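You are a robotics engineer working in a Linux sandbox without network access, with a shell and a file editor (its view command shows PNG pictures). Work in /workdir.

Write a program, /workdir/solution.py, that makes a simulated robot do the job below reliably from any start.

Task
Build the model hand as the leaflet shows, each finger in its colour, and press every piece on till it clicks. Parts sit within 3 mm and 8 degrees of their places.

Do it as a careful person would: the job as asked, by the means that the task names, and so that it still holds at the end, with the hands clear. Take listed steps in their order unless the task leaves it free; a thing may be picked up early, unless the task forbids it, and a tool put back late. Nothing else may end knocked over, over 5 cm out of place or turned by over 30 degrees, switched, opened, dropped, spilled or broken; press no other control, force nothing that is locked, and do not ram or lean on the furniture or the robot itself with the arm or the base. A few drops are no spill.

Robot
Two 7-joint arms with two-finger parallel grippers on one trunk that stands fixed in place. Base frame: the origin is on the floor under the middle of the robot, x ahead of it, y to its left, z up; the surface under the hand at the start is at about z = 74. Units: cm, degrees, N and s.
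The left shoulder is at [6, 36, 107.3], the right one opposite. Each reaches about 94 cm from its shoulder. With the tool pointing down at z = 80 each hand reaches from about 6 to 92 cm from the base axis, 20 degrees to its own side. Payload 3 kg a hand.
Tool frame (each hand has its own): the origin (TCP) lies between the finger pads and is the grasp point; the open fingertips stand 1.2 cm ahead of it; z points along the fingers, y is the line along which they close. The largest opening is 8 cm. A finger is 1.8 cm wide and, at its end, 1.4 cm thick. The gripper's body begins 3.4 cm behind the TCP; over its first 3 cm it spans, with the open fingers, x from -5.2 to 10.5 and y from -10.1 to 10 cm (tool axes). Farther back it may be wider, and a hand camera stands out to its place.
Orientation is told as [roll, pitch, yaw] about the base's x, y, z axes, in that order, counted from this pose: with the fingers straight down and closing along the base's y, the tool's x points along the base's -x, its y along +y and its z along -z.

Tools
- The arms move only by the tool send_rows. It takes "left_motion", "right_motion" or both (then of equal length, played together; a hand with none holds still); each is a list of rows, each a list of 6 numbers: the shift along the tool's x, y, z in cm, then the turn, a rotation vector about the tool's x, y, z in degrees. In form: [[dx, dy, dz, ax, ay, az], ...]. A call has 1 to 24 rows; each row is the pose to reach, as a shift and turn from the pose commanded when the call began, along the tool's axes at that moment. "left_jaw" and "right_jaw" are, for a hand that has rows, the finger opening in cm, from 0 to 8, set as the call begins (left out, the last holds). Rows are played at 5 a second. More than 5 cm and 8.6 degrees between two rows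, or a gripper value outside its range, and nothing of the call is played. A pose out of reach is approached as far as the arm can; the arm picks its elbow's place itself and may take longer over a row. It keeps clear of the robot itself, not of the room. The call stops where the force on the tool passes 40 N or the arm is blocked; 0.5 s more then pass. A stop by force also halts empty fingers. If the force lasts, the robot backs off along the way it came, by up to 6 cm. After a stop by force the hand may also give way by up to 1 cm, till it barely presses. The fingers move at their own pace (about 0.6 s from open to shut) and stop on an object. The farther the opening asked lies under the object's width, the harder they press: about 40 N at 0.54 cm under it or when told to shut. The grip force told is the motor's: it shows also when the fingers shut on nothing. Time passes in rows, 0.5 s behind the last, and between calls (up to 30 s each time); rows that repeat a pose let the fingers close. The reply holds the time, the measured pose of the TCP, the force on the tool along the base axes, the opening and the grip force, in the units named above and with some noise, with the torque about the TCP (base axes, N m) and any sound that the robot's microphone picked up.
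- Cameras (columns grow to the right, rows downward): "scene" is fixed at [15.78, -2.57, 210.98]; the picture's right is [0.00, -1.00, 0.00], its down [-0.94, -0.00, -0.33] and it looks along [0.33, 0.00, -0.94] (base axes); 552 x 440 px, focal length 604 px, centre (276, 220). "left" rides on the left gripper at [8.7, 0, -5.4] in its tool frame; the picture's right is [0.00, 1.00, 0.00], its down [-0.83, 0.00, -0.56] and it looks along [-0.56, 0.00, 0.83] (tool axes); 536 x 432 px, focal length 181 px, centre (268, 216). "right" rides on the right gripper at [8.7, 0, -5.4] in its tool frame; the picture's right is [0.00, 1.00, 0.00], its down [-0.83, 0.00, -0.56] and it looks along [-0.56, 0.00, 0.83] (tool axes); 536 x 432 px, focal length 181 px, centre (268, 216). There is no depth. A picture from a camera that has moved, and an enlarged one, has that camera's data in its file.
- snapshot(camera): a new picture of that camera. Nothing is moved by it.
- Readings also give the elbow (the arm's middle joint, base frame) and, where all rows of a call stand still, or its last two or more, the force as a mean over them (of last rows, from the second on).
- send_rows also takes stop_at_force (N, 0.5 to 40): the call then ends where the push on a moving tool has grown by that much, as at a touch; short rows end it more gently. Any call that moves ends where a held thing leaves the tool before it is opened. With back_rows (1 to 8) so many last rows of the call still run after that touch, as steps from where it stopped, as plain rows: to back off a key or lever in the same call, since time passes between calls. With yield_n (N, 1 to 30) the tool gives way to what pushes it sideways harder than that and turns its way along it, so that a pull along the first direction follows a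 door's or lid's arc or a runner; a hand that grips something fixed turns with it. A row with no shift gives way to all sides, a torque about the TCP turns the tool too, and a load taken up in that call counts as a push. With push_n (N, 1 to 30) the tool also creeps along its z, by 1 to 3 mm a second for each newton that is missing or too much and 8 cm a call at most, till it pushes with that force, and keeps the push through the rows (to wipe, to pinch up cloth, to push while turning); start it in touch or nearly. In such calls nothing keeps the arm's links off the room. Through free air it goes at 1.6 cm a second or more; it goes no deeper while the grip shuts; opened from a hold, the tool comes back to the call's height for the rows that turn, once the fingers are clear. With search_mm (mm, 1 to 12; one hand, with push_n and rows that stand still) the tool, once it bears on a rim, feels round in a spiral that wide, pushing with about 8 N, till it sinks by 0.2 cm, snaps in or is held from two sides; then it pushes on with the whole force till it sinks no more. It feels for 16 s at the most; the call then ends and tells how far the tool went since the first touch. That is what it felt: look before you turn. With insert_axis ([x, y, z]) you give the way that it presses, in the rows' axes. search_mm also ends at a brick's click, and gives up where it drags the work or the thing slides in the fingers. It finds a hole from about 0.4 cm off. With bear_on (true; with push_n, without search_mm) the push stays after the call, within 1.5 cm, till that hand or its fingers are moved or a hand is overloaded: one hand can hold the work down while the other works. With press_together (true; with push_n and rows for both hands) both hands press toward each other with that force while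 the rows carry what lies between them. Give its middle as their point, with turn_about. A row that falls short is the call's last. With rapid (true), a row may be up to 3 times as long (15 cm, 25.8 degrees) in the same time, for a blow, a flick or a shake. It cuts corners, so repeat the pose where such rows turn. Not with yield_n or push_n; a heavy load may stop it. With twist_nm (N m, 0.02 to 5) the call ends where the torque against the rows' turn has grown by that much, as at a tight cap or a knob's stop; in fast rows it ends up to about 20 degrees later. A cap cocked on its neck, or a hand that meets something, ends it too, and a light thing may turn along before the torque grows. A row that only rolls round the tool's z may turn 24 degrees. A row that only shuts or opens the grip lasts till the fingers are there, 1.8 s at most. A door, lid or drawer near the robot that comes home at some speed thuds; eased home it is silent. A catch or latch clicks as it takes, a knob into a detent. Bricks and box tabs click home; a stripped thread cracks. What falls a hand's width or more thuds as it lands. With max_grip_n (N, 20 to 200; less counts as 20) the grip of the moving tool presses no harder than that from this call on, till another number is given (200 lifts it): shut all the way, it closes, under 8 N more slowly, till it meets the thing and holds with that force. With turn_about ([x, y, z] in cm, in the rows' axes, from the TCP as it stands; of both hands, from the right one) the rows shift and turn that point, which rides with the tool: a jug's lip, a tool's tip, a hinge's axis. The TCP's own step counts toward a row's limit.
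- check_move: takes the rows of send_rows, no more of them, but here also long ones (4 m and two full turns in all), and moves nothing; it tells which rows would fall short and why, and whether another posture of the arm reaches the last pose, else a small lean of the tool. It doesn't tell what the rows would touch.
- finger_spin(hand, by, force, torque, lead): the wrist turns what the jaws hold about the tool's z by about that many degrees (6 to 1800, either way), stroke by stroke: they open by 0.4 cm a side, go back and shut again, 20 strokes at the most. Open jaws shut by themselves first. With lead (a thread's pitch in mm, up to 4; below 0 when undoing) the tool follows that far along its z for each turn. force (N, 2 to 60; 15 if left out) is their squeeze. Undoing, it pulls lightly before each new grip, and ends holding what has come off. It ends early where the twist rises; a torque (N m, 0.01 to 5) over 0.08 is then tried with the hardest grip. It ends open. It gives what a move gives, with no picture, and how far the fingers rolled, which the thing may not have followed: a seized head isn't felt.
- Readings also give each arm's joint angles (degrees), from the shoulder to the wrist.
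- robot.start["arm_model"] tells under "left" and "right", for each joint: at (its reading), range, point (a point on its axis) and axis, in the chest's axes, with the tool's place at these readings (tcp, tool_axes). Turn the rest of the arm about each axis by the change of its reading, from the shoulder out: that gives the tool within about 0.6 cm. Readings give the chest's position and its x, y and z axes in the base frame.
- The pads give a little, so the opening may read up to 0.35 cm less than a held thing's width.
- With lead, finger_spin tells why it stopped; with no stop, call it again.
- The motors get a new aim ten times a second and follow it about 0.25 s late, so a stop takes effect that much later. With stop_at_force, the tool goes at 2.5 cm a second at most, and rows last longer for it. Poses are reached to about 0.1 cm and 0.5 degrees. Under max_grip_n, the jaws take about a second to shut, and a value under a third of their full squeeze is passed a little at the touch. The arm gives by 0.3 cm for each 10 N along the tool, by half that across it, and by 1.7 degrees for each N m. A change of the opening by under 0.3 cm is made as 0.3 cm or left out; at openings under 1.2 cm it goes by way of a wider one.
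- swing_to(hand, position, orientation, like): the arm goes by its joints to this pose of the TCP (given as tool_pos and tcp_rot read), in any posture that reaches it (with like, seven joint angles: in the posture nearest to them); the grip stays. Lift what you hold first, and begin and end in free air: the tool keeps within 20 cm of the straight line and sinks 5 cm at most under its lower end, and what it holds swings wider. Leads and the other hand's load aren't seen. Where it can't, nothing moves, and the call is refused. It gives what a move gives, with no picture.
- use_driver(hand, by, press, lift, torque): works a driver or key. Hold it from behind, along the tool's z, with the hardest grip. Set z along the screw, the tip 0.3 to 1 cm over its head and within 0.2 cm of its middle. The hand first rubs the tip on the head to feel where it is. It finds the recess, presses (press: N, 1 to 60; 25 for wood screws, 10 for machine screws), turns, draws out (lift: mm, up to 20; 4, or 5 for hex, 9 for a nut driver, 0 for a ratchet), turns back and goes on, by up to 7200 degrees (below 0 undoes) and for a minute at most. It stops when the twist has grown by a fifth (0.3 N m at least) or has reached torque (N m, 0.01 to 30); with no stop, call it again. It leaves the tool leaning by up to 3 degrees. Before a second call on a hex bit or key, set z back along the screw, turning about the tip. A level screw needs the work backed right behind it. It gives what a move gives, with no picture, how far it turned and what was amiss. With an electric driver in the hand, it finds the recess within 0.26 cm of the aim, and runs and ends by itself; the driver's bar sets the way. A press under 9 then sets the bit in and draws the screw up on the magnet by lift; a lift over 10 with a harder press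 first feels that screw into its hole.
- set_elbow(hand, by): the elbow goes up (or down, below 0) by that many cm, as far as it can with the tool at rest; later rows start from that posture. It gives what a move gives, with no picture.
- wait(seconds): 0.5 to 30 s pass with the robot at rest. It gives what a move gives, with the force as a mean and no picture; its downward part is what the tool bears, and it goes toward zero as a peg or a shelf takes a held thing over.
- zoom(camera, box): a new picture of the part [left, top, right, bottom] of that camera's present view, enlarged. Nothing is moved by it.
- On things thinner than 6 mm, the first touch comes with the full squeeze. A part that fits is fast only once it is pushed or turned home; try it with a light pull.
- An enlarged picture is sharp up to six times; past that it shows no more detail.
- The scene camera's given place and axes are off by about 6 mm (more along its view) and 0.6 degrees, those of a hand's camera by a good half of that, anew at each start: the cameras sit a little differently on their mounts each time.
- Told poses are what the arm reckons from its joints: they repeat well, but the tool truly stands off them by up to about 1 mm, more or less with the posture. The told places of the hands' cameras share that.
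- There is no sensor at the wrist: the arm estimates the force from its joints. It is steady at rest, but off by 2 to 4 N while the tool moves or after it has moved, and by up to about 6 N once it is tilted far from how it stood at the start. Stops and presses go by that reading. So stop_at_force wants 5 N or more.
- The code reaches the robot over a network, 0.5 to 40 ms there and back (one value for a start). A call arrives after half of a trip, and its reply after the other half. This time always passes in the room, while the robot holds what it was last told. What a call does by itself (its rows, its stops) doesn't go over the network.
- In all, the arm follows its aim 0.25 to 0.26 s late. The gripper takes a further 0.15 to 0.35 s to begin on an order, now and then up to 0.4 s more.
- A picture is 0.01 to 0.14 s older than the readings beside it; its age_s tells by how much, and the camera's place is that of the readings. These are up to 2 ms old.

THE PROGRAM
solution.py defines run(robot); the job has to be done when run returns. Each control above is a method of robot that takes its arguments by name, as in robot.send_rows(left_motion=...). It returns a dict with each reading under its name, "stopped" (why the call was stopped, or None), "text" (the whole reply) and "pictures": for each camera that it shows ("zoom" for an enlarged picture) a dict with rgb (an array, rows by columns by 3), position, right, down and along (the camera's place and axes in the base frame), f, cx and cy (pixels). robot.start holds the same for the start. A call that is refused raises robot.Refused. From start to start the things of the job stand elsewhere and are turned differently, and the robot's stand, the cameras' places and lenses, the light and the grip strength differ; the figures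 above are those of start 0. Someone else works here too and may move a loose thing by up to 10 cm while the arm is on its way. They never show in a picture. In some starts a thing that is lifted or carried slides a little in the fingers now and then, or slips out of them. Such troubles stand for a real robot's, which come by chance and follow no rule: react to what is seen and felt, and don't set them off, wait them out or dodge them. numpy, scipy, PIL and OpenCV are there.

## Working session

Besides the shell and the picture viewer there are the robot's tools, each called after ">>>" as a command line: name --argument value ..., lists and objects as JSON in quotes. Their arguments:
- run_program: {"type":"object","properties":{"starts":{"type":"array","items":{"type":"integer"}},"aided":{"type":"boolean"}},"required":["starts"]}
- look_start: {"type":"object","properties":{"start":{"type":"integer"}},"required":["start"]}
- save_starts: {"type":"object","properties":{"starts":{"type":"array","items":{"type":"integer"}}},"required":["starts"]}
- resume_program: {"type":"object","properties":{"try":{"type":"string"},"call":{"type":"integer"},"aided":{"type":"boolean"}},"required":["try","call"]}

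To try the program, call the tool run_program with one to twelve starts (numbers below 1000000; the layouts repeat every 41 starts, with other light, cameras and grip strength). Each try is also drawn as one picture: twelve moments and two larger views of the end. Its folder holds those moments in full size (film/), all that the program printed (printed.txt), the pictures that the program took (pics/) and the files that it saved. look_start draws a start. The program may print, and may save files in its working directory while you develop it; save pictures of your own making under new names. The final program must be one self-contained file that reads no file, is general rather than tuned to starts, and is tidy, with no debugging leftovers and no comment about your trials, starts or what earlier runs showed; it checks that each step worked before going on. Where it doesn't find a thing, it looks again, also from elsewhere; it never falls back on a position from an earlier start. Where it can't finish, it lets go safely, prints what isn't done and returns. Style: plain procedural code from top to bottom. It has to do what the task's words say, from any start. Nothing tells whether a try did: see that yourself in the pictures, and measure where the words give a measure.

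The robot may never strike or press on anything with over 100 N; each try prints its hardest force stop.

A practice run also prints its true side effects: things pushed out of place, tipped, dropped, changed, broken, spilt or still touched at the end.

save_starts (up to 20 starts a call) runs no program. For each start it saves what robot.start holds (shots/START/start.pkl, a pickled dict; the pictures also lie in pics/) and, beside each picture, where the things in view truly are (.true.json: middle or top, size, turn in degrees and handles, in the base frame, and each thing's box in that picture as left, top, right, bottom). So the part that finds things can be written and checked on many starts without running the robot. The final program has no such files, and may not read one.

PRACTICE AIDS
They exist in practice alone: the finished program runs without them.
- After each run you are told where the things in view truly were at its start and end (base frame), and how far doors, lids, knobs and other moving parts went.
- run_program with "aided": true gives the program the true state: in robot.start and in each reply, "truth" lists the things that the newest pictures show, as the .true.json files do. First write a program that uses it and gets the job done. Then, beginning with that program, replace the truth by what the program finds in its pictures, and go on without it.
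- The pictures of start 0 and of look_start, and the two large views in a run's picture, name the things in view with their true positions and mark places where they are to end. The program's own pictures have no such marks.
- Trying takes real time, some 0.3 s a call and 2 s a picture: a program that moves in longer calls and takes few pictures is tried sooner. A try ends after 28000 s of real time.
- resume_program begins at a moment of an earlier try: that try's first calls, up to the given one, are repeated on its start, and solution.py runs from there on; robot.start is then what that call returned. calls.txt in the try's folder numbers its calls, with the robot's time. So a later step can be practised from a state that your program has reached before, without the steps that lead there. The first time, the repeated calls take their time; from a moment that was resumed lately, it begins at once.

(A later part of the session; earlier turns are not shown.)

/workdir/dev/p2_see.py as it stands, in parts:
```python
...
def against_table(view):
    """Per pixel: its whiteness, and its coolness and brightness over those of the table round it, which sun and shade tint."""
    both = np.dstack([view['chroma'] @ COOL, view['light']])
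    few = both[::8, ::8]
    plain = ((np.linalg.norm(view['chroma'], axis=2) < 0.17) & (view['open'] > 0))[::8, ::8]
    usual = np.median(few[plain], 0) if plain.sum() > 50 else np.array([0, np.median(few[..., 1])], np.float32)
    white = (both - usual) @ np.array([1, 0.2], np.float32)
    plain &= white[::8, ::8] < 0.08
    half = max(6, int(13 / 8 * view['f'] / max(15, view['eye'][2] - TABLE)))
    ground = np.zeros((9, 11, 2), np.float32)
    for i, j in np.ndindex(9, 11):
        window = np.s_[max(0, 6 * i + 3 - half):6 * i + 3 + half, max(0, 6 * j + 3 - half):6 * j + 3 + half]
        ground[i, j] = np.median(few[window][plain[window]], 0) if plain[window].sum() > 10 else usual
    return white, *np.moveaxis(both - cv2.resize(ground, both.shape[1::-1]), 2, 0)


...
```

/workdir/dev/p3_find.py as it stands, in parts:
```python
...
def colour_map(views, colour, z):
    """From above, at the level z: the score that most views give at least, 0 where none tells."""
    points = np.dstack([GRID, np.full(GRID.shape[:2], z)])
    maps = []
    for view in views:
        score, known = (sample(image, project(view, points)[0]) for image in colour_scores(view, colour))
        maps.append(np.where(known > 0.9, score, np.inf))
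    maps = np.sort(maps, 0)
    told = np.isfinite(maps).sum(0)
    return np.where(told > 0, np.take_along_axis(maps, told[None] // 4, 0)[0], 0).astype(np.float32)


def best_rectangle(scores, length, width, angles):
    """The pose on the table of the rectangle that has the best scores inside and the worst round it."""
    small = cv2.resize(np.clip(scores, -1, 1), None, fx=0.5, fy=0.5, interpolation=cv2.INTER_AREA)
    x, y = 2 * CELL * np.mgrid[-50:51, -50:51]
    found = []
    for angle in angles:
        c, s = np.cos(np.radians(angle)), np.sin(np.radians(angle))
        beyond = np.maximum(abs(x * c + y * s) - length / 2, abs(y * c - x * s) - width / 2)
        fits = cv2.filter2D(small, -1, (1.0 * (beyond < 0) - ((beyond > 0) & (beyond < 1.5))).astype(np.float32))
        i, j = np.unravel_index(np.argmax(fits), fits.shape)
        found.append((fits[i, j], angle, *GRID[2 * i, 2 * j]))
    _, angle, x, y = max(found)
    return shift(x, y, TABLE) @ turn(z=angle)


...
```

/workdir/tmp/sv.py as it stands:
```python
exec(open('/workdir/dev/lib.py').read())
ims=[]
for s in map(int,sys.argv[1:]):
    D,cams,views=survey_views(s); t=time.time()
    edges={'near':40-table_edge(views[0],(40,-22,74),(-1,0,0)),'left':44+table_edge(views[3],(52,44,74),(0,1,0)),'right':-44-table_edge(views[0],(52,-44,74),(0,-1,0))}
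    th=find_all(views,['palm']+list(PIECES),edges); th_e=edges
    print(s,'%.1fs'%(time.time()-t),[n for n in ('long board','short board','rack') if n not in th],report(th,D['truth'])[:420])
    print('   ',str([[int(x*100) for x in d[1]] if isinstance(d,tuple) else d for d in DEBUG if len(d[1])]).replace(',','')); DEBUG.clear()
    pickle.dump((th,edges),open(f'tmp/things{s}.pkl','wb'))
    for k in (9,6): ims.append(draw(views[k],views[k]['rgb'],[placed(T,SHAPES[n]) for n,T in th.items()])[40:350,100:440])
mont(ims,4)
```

View /workdir/tmp/a.png

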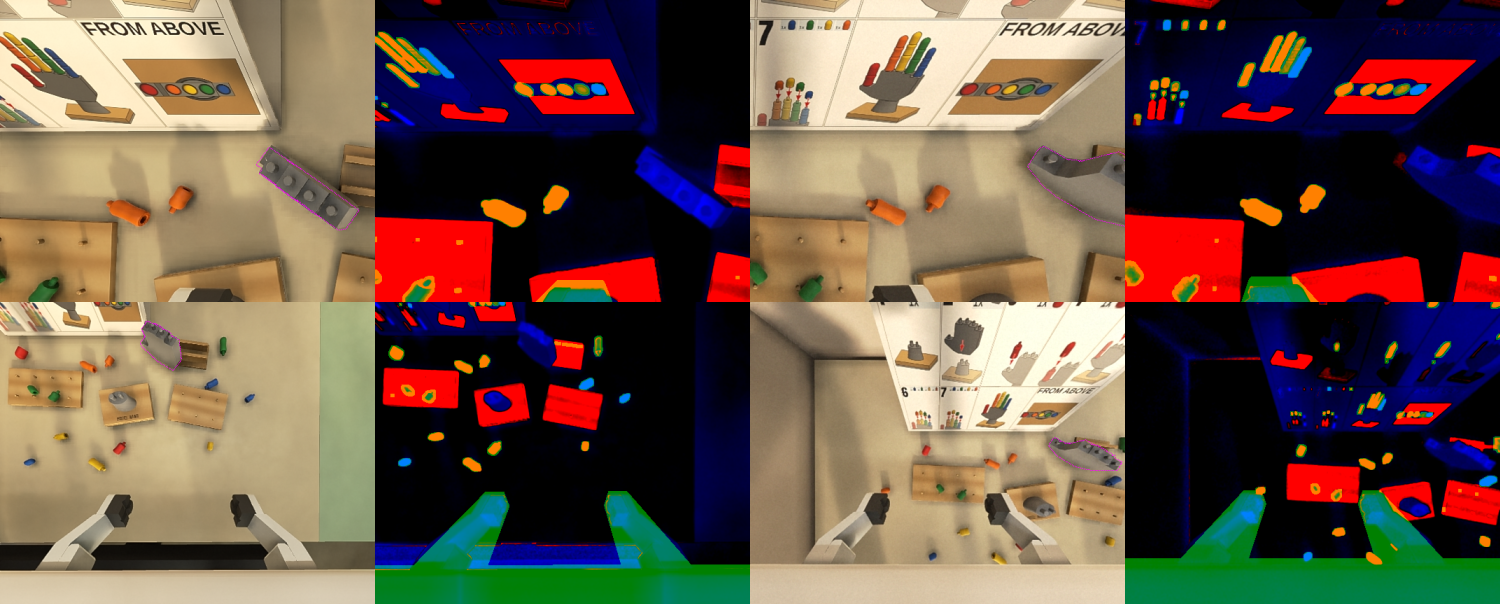

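```bash
cd /workdir; python - <<'E'
s=open('dev/p2_see.py').read()
s=s.replace("plain = ((np.linalg.norm(view['chroma'], axis=2) < 0.17)","plain = ((np.linalg.norm(view['chroma'], axis=2) < 0.24)")
s=s.replace("""    white = (both - usual) @ np.array([1, 0.2], np.float32)
    plain &= white[::8, ::8] < 0.08
""","""    white = (both - usual) @ np.array([1, 0.25], np.float32)
    plain &= abs(white[::8, ::8]) < 0.1
""")
open('dev/p2_see.py','w').write(s)
s=open('dev/p3_find.py').read()
s=s.replace("the score that most views give at least","the middle one of the scores that the views give").replace("told[None] // 4","np.maximum(told[None] - 1, 0) // 2")
s=s.replace("(1.0 * (beyond < 0) - ((beyond > 0) & (beyond < 1.5)))","((beyond < 0) - 0.6 * ((beyond > 0) & (beyond < 1.5)))")
open('dev/p3_find.py','w').write(s)
E
python tmp/sv.py 0 1 3 5 7 8 12 14 18 24 30 31 | cut -c1-250
```

```text
0 7.3s [] stand [-0.03 -0.16] -0.1 | palm [ 0.08 -0.04 -0.16] yaw 0.0 tilt 91.1/90
    [[74 87 63 61] [63] [99 68] [95 97 92] [92 87 92] [82 79 90] [93 97 82]]
1 7.1s [] stand [ 0.03 -0.01] 0.0 | palm [ 0.18 -0.09  0.06] yaw 0.3 tilt 92.5/90 | MISSING ('blue', 'knuckle')
    [[61 57 65 62] [71 0 0] [84 91] [95 82 77] [76 91 92] [97 90 93] [84 93]]
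3 7.4s [] stand [0.09 0.11] 0.6 | palm [-0.05  0.09  0.03] yaw 0.7 tilt 84.2/84 | MISSING ('blue', 'middle')
    [[64 51 59 56] [50 41] [92 98] [86 70 90] [89 95 93] [98 84 84] [97 84]]
5 7.0s [] stand [ 0.33 -0.16] 0.7 | palm [0.47 0.01 0.  ] yaw 0.2 tilt 87.9/90 | orange middle [0.2  0.2  0.19] a18 t106/89 | blue knuckle [0.23 0.24 0.29] a63 t26/89 | blue tip [-0.01 -0.05  0.31] a177 t93/90
    [[68 79 75 69] [73 10] [84 99] [65 89 93] [97 87 79] [91 98 88] [82 93 66]]
7 6.7s [] stand [ 0.23 -0.33] -0.1 | palm [-0.06 -0.13 -0.26] yaw 0.5 tilt 86.7/87 | green knuckle [-0.09  0.1  -0.37] a177 t87/89
    [[59 82 66 72] [82] [96 86] [98 83 77] [87 88 97] [90 89 74] [97 80 85]]
8 8.2s [] stand [-0.01  0.03] -0.0 | palm [-0.15  0.12 -0.24] yaw -0.5 tilt 3.1/0
    [[66 77 72 66] [75 30 53] [98 89] [88 82 86] [59 89 97] [92 94 97] [81 90 86]]
12 6.9s [] stand [-0.09  0.15] 0.1 | palm [-0.08  0.1  -0.08] yaw 0.1 tilt 82.7/86
    [[53 80 67 54] [56] [95 98] [61 94 98] [84 97 94] [96 95 75] [86 85 88]]
14 9.6s [] stand [0.08 0.12] 0.1 | palm [-0.01  0.   -0.33] yaw 0.6 tilt 95.3/90 | yellow tip [ 0.01  0.26 -0.29] a13 t104/92 | MISSING ('blue', 'knuckle') | blue middle [27.86  1.24  0.48] a85 t94/89
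    [[74 79 70 67] [23 2 0 1 57] [98 85] [89 77 85] [89 97 84] [96 89 85] [69 97 58] [41]]
18 8.1s [] stand [0.09 0.1 ] -0.1 | palm [ 0.07  0.02 -0.07] yaw 0.6 tilt 1.7/0 | orange tip [-0.1   0.09  0.  ] a20 t126/130
    [[77 87 75 72] [68 0 0] [92 67] [55 95 94] [92 98 96] [95 98 91] [94 90 98]]
24 7.8s [] stand [-0.21  0.1 ] -0.5 | palm [-0.17 -0.   -0.3 ] yaw 0.5 tilt 89.6/90
    [[86 59 68 78] [61] [98 89] [89 83 88] [95 98 88] [92 95 92] [98 58 92]]
30 9.4s [] stand [0.09 0.16] -0.2 | palm [-0.08  0.07  0.07] yaw 0.4 tilt 10.7/13
    [[57 61 68 37] [60 34 0 7] [87 98] [92 94 90] [91 83 97] [87 87 72] [90 69 95]]
31 7.5s [] stand [-0.25  0.08] 0.1 | palm [ 0.14  0.03 -0.21] yaw 0.2 tilt 94.7/93
    [[65 79 80 52] [47] [93 93] [94 94 81] [89 92 87] [90 93 87] [77 60 75]]
```

View /workdir/tmp/a.png

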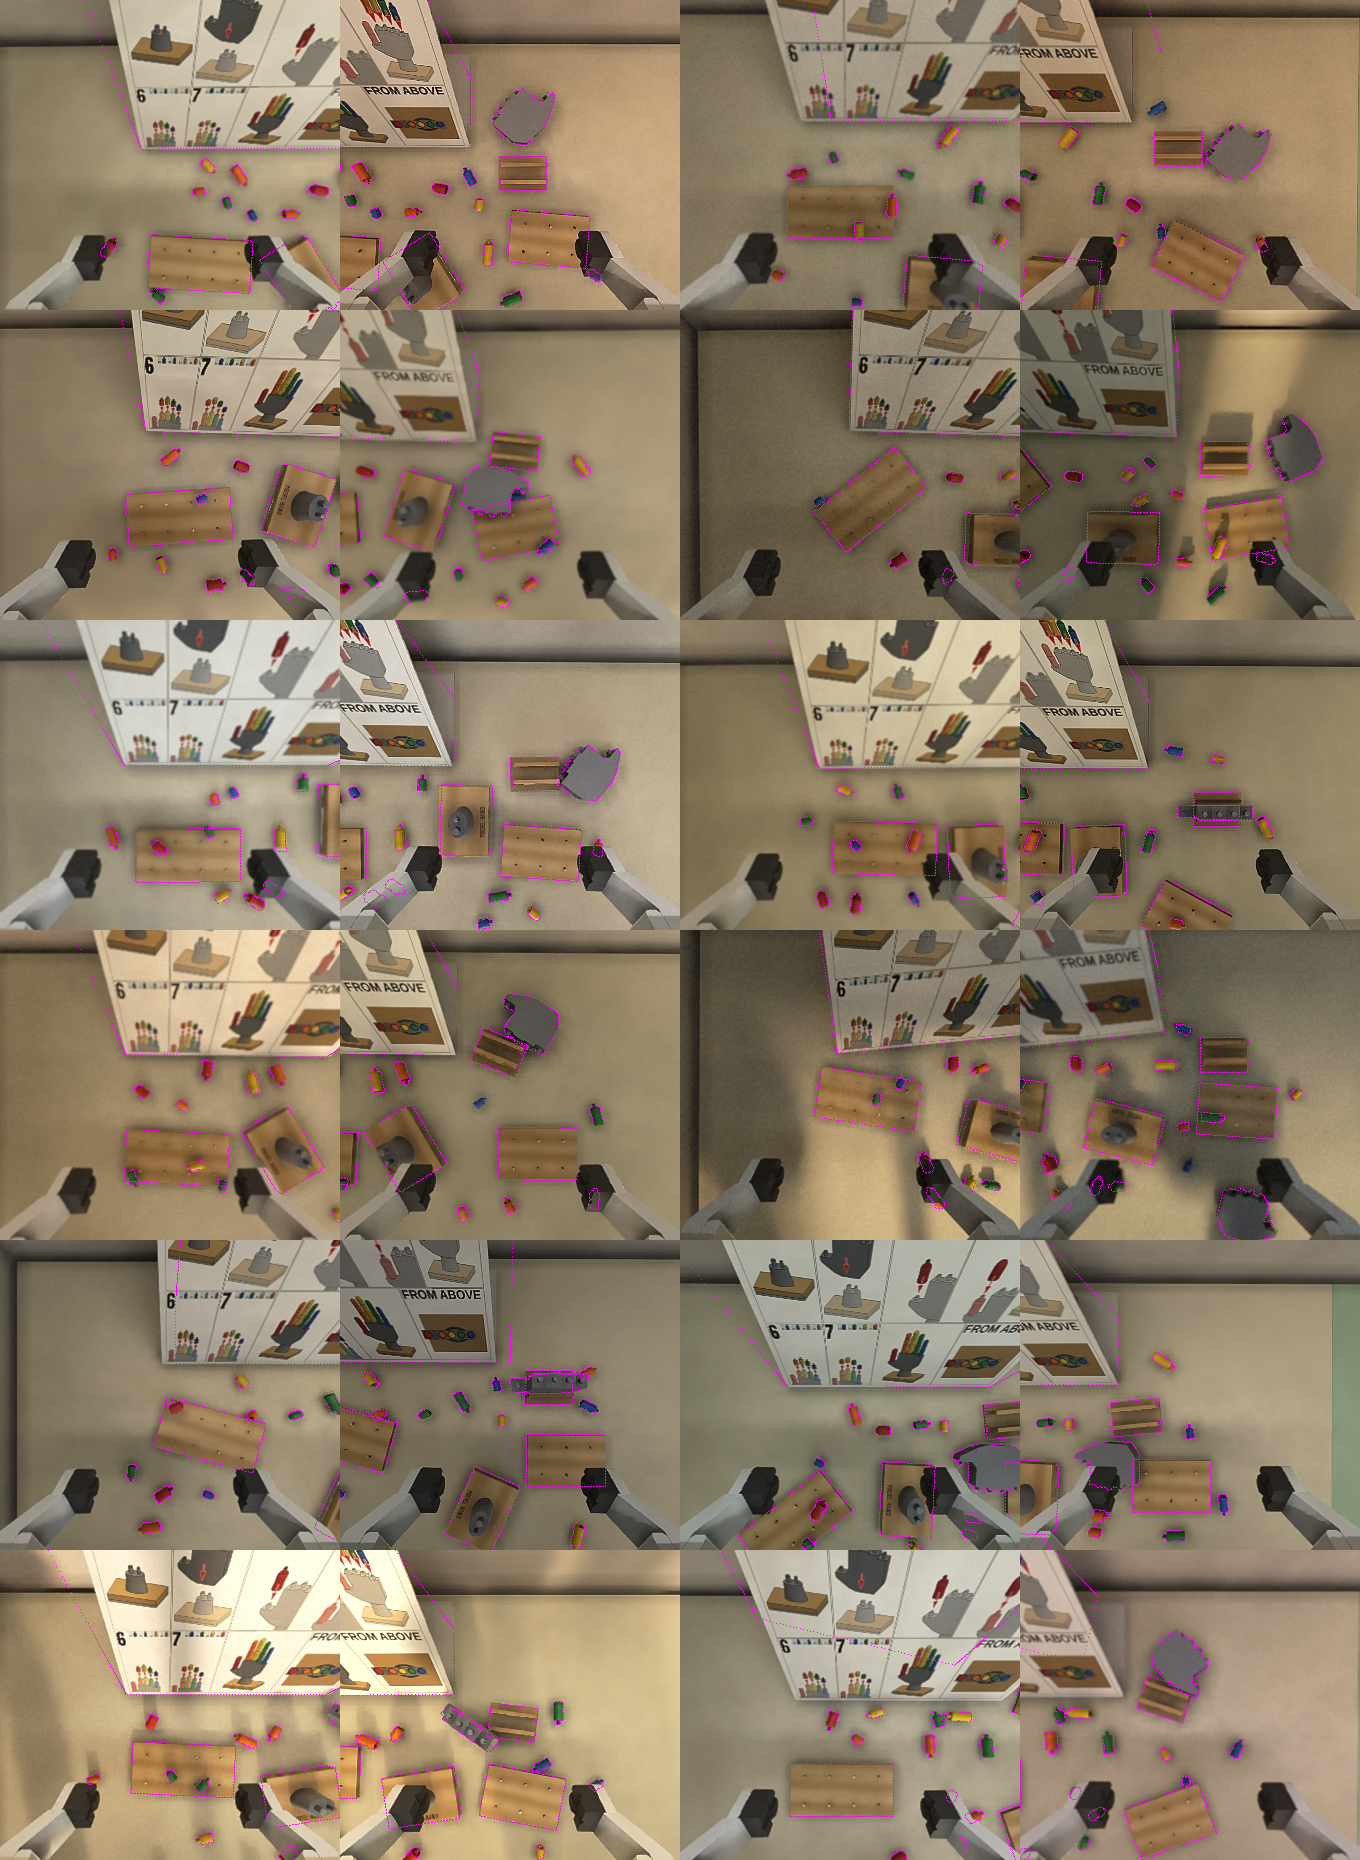

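```bash
cd /workdir; ls; ls dev tmp runs; wc -l dev/*; cat dev/p1_models.py
```

```text
dev
pics
runs
shots
solution.py
start0
tmp
dev:
lib.py
p1_models.py
p2_see.py
p3_find.py

runs:
002_start1
005_start0
006_start0
007_start0
008_start0
009_start8
010_start8
011_start2
012_start2
013_start0
014_start0
014_start1
014_start12
014_start14
014_start18
014_start24
014_start3
014_start30
014_start31
014_start5
014_start7
014_start8

tmp:
a.png
b.png
base.py
cal.pkl
cal.py
col.py
far.py
kin.py
m.py
m0.png
m1.png
mont.py
rect.py
sv.py
t.py
tab.py
things0.pkl
things1.pkl
things12.pkl
things14.pkl
things18.pkl
things24.pkl
things3.pkl
things30.pkl
things31.pkl
things5.pkl
things7.pkl
things8.pkl
v.py
w.py
w2.py
   52 dev/lib.py
  147 dev/p1_models.py
  192 dev/p2_see.py
  224 dev/p3_find.py
  615 total
"""Builds the model hand: palm on the stand, then thumb, knuckles, middle joints and tips.

Units are cm and degrees. A pose is a 4 x 4 matrix, a shape a list of convex
parts (arrays of corners), and the room a map of heights over the table.
"""
import re

import cv2
import numpy as np
from scipy import ndimage
from scipy.optimize import linear_sum_assignment
from scipy.spatial import ConvexHull
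from scipy.spatial.transform import Rotation

# ---------------------------------------------------------------- the kit

TABLE = 74.0
SIDE = {'left': 1, 'right': -1}
OTHER = {'left': 'right', 'right': 'left'}

# (colour, kind): radius, length of the body, radius of the peg on top; in the leaflet's order.
PIECES = {
    ('red', 'knuckle'): (1.10, 3.1, 0.375), ('red', 'tip'): (1.00, 3.0, 0),
    ('orange', 'knuckle'): (0.98, 3.7, 0.375), ('yellow', 'knuckle'): (0.98, 4.1, 0.375),
    ('green', 'knuckle'): (0.98, 3.8, 0.375), ('blue', 'knuckle'): (0.93, 3.1, 0.375),
    ('orange', 'middle'): (0.90, 2.4, 0.3), ('yellow', 'middle'): (0.90, 2.7, 0.3),
    ('green', 'middle'): (0.90, 2.5, 0.3), ('blue', 'middle'): (0.85, 2.1, 0.3),
    ('orange', 'tip'): (0.83, 2.4, 0), ('yellow', 'tip'): (0.83, 2.5, 0),
    ('green', 'tip'): (0.83, 2.4, 0), ('blue', 'tip'): (0.78, 2.2, 0),
}
PEG = 0.8
# The palm's frame: origin under the wrist, x from the thumb to the little finger, z up.
PALM_PEGS = {'red': (-6.8, 3.6), 'orange': (-3.45, 8.4), 'yellow': (-1.15, 8.7),
             'green': (1.15, 8.4), 'blue': (3.45, 7.7)}
PALM_FACES = [
    [(-2.4, 0), (2.45, 0), (3.9, 1.8), (4.25, 2.55), (4.6, 7.7), (-4.6, 7.7), (-4.6, 0.75)],
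    [(-4.5, 0.7), (-7.7, 2.5), (-7.9, 2.75), (-8.0, 3.6), (-4.5, 3.6)],
    [(-5.4, 3.55), (-4.6, 4.6), (-4.0, 4.6), (-4.0, 3.55)],
    [(-4.6, 7.0), (-4.6, 8.4), (2.3, 8.4), (2.3, 7.0)],
    [(-2.3, 8.0), (-2.3, 8.7), (0, 8.7), (0, 8.0)],
]
PALM_MIDDLE = np.array([-0.7, 0, 4.5])
STUMP_TOP = 6.2


# ---------------------------------------------------------------- poses and shapes

def unit(v):
    return np.asarray(v, float) / np.linalg.norm(v)


def heading(v):
    return np.degrees(np.arctan2(v[1], v[0]))


def wrap(angle):
    return (angle + 180) % 360 - 180


def shift(x=0.0, y=0.0, z=0.0):
    T = np.eye(4)
    T[:3, 3] = x, y, z
    return T


def turn(x=0.0, y=0.0, z=0.0):
    """The pose that turns by this rotation vector."""
    T = np.eye(4)
    T[:3, :3] = cv2.Rodrigues(np.radians([x, y, z], dtype=float))[0]
    return T


def turn_of(T):
    return Rotation.from_matrix(T[:3, :3]).as_rotvec(degrees=True)


def apply(T, points):
    return np.asarray(points) @ T[:3, :3].T + T[:3, 3]


def placed(T, shape):
    return [apply(T, part) for part in shape]


DOWN = turn(y=180)


def tool_pose(point, yaw, pitch=0.0):
    """Fingers closing level; with pitch > 0 they point along yaw, the camera underneath."""
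    return shift(*point) @ turn(z=yaw) @ turn(y=-pitch) @ DOWN


def box(x0, x1, y0, y1, z0, z1):
    return np.array([(x, y, z) for x in (x0, x1) for y in (y0, y1) for z in (z0, z1)], float)


def turned(profile, x=0.0, y=0.0):
    """A round convex part with an upright axis, from its (height, radius) profile."""
    a = np.radians(np.arange(0, 360, 18))
    return np.vstack([np.c_[x + r * np.cos(a), y + r * np.sin(a), z + 0 * a] for z, r in profile])


def peg(x, z, radius, length=PEG):
    return turned([(z - 0.3, radius), (z + length - 0.1, radius), (z + length, radius - 0.1)], x)


def piece_shape(radius, length, peg_radius):
    """A finger piece, its socket at the origin and its axis along z."""
    foot = [(0, 0.87 * radius), (0.2, radius)]
    if not peg_radius:
        dome = [(length - radius + radius * np.sin(a), radius * np.cos(a)) for a in np.radians(range(0, 91, 15))]
        return [turned(foot + dome)]
    waist = length / 2
    return [turned(foot + [(waist + 0.05, 0.9 * radius)]),
            turned([(waist - 0.05, 0.9 * radius), (length - 0.4, radius), (length, 0.85 * radius)]),
            peg(0, length, peg_radius)]


SHAPES = {name: piece_shape(*sizes) for name, sizes in PIECES.items()}
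SHAPES['palm'] = ([np.array([(x, y, z) for x, z in face for y in (-1.2, 1.2)]) for face in PALM_FACES]
                  + [peg(x, z, 0.45) for x, z in PALM_PEGS.values()])
# The stand has the palm's axes: the thick peg is on the thumb's side, at -x.
STAND_BASE = [box(-7, 7, -5, 5, 0, 2)]
STUMP = [np.vstack([turned([(2, 1)]) * (3.0, 2.1, 1), turned([(STUMP_TOP, 1)]) * (2.4, 1.5, 1)]),
         peg(-1, STUMP_TOP, 0.6, 1.4), peg(1, STUMP_TOP, 0.4, 1.4)]
SHAPES['stand'] = STAND_BASE + STUMP
# What else stands on the table: two dowel boards, the palm's rack and the leaflet on its easel.
for name, half, pins in (('long board', 10.5, (-7.5, -2.5, 2.5, 7.5)), ('short board', 8.0, (-5, 0, 5))):
    SHAPES[name] = [box(-half, half, -5.25, 5.25, 0, 1)] + [peg(x, 1, 0.3) + (0, y, 0) for x in pins for y in (-2.8, 2.8)]
SHAPES['rack'] = [box(-4.8, 4.8, -3.5, 3.5, 0, 0.8), box(-4.5, 4.5, 1.3, 2.1, 0, 3.2), box(-4.5, 4.5, -2.1, -1.3, 0, 3.2)]
SHAPES['leaflet'] = [np.vstack([box(0, 14, -21, 21, 0, 0), box(7, 10, -21, 21, 28, 28)])]


def finger_shape(gap, sweep=0.0):
    """Both fingers in the tool frame; sweep adds the room that each crosses as it shuts."""
    inner, outer = gap / 2 - sweep, gap / 2
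    finger = np.vstack([box(-0.9, 0.9, inner, outer + 1.4, 1.2, 1.2), box(-1.05, 1.05, inner, outer + 2.6, -3.4, -3.4)])
    return [finger, finger * (1, -1, 1)]


GRIPPER_BODY = [box(-1.9, 1.9, -10.1, 10.1, -9.5, -3.4), box(-5.2, -1.9, -1.6, 1.6, -8.5, -5.0),
                box(7.5, 11.0, -1.8, 1.8, -8.7, -5.1), box(1.9, 9.0, -1.2, 1.2, -10.5, -7.0),
                box(-4.4, 4.4, -4.4, 4.4, -16.0, -10.5)]
# The dark pads at the widest opening, and the camera's nominal mount, in the tool frame.
PAD = np.array([(0.74, 5.0, 1.08), (0.71, 4, 1.11), (-0.56, 4, 1.12), (-0.85, 4, 0.59), (-0.85, 4, -0.55),
                (-0.86, 4.85, -0.55), (0.74, 5.0, -0.49)])
MOUNT = shift(8.651, 0, -5.323) @ turn(y=-34.22) @ turn(z=90)
```

```bash
cd /workdir; cat dev/p2_see.py
```

```text
# ---------------------------------------------------------------- pictures

# Colour sectors about the table's own colour: from, to (degrees) and the least saturation.
HUES = {'red': (-22, 45, 0.45), 'orange': (-69, -22, 0.58), 'yellow': (-110, -69, 0.58),
        'green': (-200, -110, 0.40), 'blue': (80, 160, 0.48)}
BLUR = 1.0
COOL = np.array([-0.45, 0.89], np.float32)


def project(view, points):
    """Pixel places and depths of points."""
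    p = (points - view['eye']) @ view['axes'].T
    depth = np.maximum(p[..., 2], 0.5)
    return view['centre'] + view['f'] * p[..., :2] / depth[..., None], depth


def on_level(view, pixels, z):
    """Where the rays through these pixels meet the level z."""
    pixels = np.asarray(pixels, float)
    rays = np.concatenate([(pixels - view['centre']) / view['f'], np.ones_like(pixels[..., :1])], -1) @ view['axes']
    return view['eye'] + rays * (z - view['eye'][2]) / np.minimum(rays[..., 2:], -0.02)


def sample(image, pixels, outside=0):
    pixels = np.asarray(pixels, np.float32)
    return cv2.remap(image, pixels[..., 0], pixels[..., 1], cv2.INTER_LINEAR, borderValue=outside)


def silhouette(view, parts):
    mask = np.zeros(view['light'].shape, np.uint8)
    for part in parts:
        corners = np.clip(project(view, part)[0], -3e4, 3e4) * 16
        cv2.fillConvexPoly(mask, cv2.convexHull(corners.astype(np.int32)), 1, shift=4)
    return mask


def make_view(picture, gap, camera):
    """A hand camera's picture: its corrected place, its colours against the table's, and what the gripper leaves open."""
    told = shift(*picture['position'])
    told[:3, :3] = np.c_[picture['right'], picture['down'], picture['along']]
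    tool = told @ np.linalg.inv(MOUNT)
    lens = tool @ camera['mount']
    colour = np.log(cv2.GaussianBlur(picture['rgb'].astype(np.float32), (0, 0), 0.8) + 6)
    view = {'tool': tool, 'eye': lens[:3, 3], 'axes': lens[:3, :3].T, 'f': picture['f'],
            'centre': np.array([picture['cx'], picture['cy']]) - 0.5, 'light': colour.mean(2),
            'chroma': colour[..., [0, 2]] - colour[..., [1]] - camera['table'], 'scores': {}}
    gripper = silhouette(view, placed(tool, finger_shape(gap) + GRIPPER_BODY[:1]))
    view['open'] = (cv2.distanceTransform(1 - gripper, cv2.DIST_L2, 3) > view['f'] / 200).astype(np.float32)
    return view


def against_table(view):
    """Per pixel: its whiteness, and its coolness and brightness over those of the table round it, which sun and shade tint."""
    both = np.dstack([view['chroma'] @ COOL, view['light']])
    few = both[::8, ::8]
    plain = ((np.linalg.norm(view['chroma'], axis=2) < 0.24) & (view['open'] > 0))[::8, ::8]
    usual = np.median(few[plain], 0) if plain.sum() > 50 else np.array([0, np.median(few[..., 1])], np.float32)
    white = (both - usual) @ np.array([1, 0.25], np.float32)
    plain &= abs(white[::8, ::8]) < 0.1
    half = max(6, int(13 / 8 * view['f'] / max(15, view['eye'][2] - TABLE)))
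    ground = np.zeros((9, 11, 2), np.float32)
    for i, j in np.ndindex(9, 11):
        window = np.s_[max(0, 6 * i + 3 - half):6 * i + 3 + half, max(0, 6 * j + 3 - half):6 * j + 3 + half]
        ground[i, j] = np.median(few[window][plain[window]], 0) if plain[window].sum() > 10 else usual
    return white, *np.moveaxis(both - cv2.resize(ground, both.shape[1::-1]), 2, 0)


def colour_scores(view, colour):
    """Per pixel: how much it has this colour (above 0 if it has), and whether it tells anything (0 or 1)."""
    scores = view['scores']
    if colour in HUES and colour not in scores:
        red, blue = view['chroma'][..., 0], view['chroma'][..., 1]
        first, last, least = HUES[colour]
        inside = (np.degrees(np.arctan2(blue, red)) - first) % 360 < last - first
        scores[colour] = np.where(inside, np.clip((np.hypot(red, blue) - least) / 0.2, -1, 1), -1), view['open']
    elif colour not in scores:
        coloured = np.max([colour_scores(view, hue)[0] for hue in HUES], 0) > 0
        white, cool, light = against_table(view)
        grey = (cool - 0.1 * np.clip(light, -1.2, 0.5) - 0.1) / 0.05
        wood = (-cool - 0.12 * np.clip(light, -0.4, 0.6) - 0.15) / 0.08
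        white = (white - 0.07) / 0.04
        for key, score, covered in (('grey', grey, coloured), ('white', white, coloured), ('wood', wood, coloured | (grey > 1))):
            scores[key] = np.clip(score, -2, 6 if key == 'grey' else 1), view['open'] * (1 - cv2.dilate(covered.astype(np.uint8), np.ones((5, 5))))
    return scores[colour]


def outline(view, parts, count=160):
    """Points along the silhouette of these parts, with their outward directions in the picture."""
    starts, ends = [], []
    for part in parts:
        hull = part[cv2.convexHull(project(view, part)[0].astype(np.float32), returnPoints=False)[:, 0]]
        starts.append(hull)
        ends.append(np.roll(hull, -1, 0))
    starts, ends = np.vstack(starts), np.vstack(ends)
    runs = project(view, ends)[0] - project(view, starts)[0]
    lengths = np.linalg.norm(runs, axis=1) + 1e-9
    total = np.cumsum(lengths)
    along = np.arange(0.3, total[-1], max(1.5, total[-1] / count / len(parts) ** 0.5))
    i = np.searchsorted(total, along)
    points = ends[i] + (starts[i] - ends[i]) * ((total[i] - along) / lengths[i])[:, None]
    normals = runs[i][:, ::-1] * (1, -1) / lengths[i][:, None]
    if len(parts) > 1 and len(points):
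        free = sample(silhouette(view, parts), [project(view, points)[0] + 2 * normals])[0] == 0
        points, normals = points[free], normals[free]
    return points, normals


def edge_offsets(view, colour, pixels, normals, reach):
    """How far along each normal the colour steps down (pixels), how clearly, and whether the place shows."""
    step = max(0.5, reach / 24)
    width = int(round(max(2.5, 0.2 * reach) / step))
    count = int(round(reach / step)) + width
    offsets = step * np.arange(-count, count + 1)
    lines = pixels[:, None] + offsets[:, None] * normals[:, None]
    score, known = (sample(image, lines) for image in colour_scores(view, colour))
    drop = -ndimage.correlate1d(score, np.sign(np.arange(-width, width + 1)) / width, axis=1)
    known = ndimage.minimum_filter1d(known, 2 * width + 1, axis=1) > 0.5
    peaks = known & (drop >= ndimage.maximum_filter1d(drop, 3, axis=1)) & (abs(offsets) <= reach)
    rows = np.arange(len(pixels))
    best = np.clip(np.argmax(peaks * np.minimum(drop, 4) * np.exp(-(offsets / reach) ** 2), 1), 1, 2 * count - 1)
    before, at, after = (drop[rows, best + k] for k in (-1, 0, 1))
    fine = np.clip((after - before) / np.maximum(2 * (2 * at - before - after), 1e-6), -0.5, 0.5)
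    return offsets[best] + step * fine, np.clip(1.5 * at - 0.5, 0, 1) * peaks[rows, best], known[:, count]


def filling(T, shapes, views):
    """How far the shapes are filled with their colour in these views, from -1 to 1."""
    good = shown = 0.0
    for colour, parts in shapes.items():
        for view in views:
            mask = cv2.erode(silhouette(view, placed(T, parts)), np.ones((3, 3))) > 0
            score, known = colour_scores(view, colour)
            good += (np.clip(2 * score[mask], -1, 1) * known[mask]).sum()
            shown += known[mask].sum()
    return good / max(shown, 10.0)


def fit(T, shapes, views, spread, reaches=(0.8, 0.5, 0.3, 0.2, 0.1, 0.1)):
    """Moves the pose T till the outlines of shapes {colour: parts} lie on the edges in the views.

    spread is how far T may be off: cm along and degrees about the base's axes. Each view may
    also be off sideways a little, the more the farther away, and blur may move all its edges in
    or out. Gives the fit's quality (0 to 1) and the pose.
    """
    middle = np.vstack([part for parts in shapes.values() for part in parts]).mean(0)
    play = [0.03 + 0.008 * max(0, np.linalg.norm(view['eye'] - apply(T, middle)) - 10) for view in views]
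    prior = np.r_[spread[:3], np.radians(spread[3:]), np.ravel([(side, side, BLUR) for side in play])] ** -2.0
    gone = np.zeros(len(prior))
    eased = views
    for reach in reaches:
        centre = apply(T, middle)
        normal, pull = np.diag(prior), -prior * gone
        met, shown = 0.0, 1e-9
        for k, view in enumerate(eased):
            for colour, parts in shapes.items():
                points, normals = outline(view, placed(T, parts))
                if len(points) < 4:
                    continue
                pixels, depth = project(view, points)
                pixel = depth.mean() / view['f']
                offsets, sure, known = edge_offsets(view, colour, pixels, normals, max(3.0, reach / pixel))
                errors = (offsets - gone[8 + 3 * k]) * depth / view['f']
                slant = (normals * (pixels - view['centre'])).sum(1) / view['f']
                push = normals @ view['axes'][:2] - slant[:, None] * view['axes'][2]
                J = np.zeros((len(points), len(prior)))
                J[:, :6] = np.c_[push, np.cross(points - centre, push)]
                J[:, 6 + 3 * k:9 + 3 * k] = np.c_[normals, depth / view['f']]
                weight = sure / (1 + (errors / max(0.4 * reach, pixel)) ** 2) * 40 / max(40, len(points))
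                weight /= (0.015 + pixel + 0.1 * reach) ** 2
                normal += J.T @ (J * weight[:, None])
                pull += J.T @ (errors * weight)
                met += np.mean(sure * known * np.exp(-(errors / max(0.5 * reach, 0.05 + pixel)) ** 2)) / pixel
                shown += (0.7 * known.mean() + 0.3) / pixel
        step = np.linalg.solve(normal, pull)
        gone += step
        T = shift(*(centre + step[:3])) @ turn(*np.degrees(step[3:6])) @ shift(*-centre) @ T
        slips = gone[6:].reshape(-1, 3)[:, :2]
        eased = [dict(view, eye=view['eye'] - slip @ view['axes'][:2]) for view, slip in zip(views, slips)]
    return met / shown * np.clip(0.4 + filling(T, shapes, eased), 0, 1), T


def true_mount(view):
    """Where the camera sits on the gripper, from its view of the open pads; None if they don't show clearly."""
    pads = {'pad': [PAD, PAD * (1, -1, 1)]}
    light = view['light']
    dark = np.percentile(light[silhouette(view, placed(view['tool'], pads['pad'])) > 0], 20)
    score = np.clip(((dark + np.median(light)) / 2 + 0.1 - light) / 0.2, -1, 1).astype(np.float32)
    view['scores']['pad'] = score, np.ones_like(score)
    quality, seen = fit(view['tool'], pads, [view], [1, 1, 1, 0.4, 0.4, 0.4], (1.0, 0.8, 0.5, 0.3, 0.2, 0.1, 0.1))
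    return np.linalg.inv(seen) @ view['tool'] @ MOUNT if quality > 0.4 else None
```

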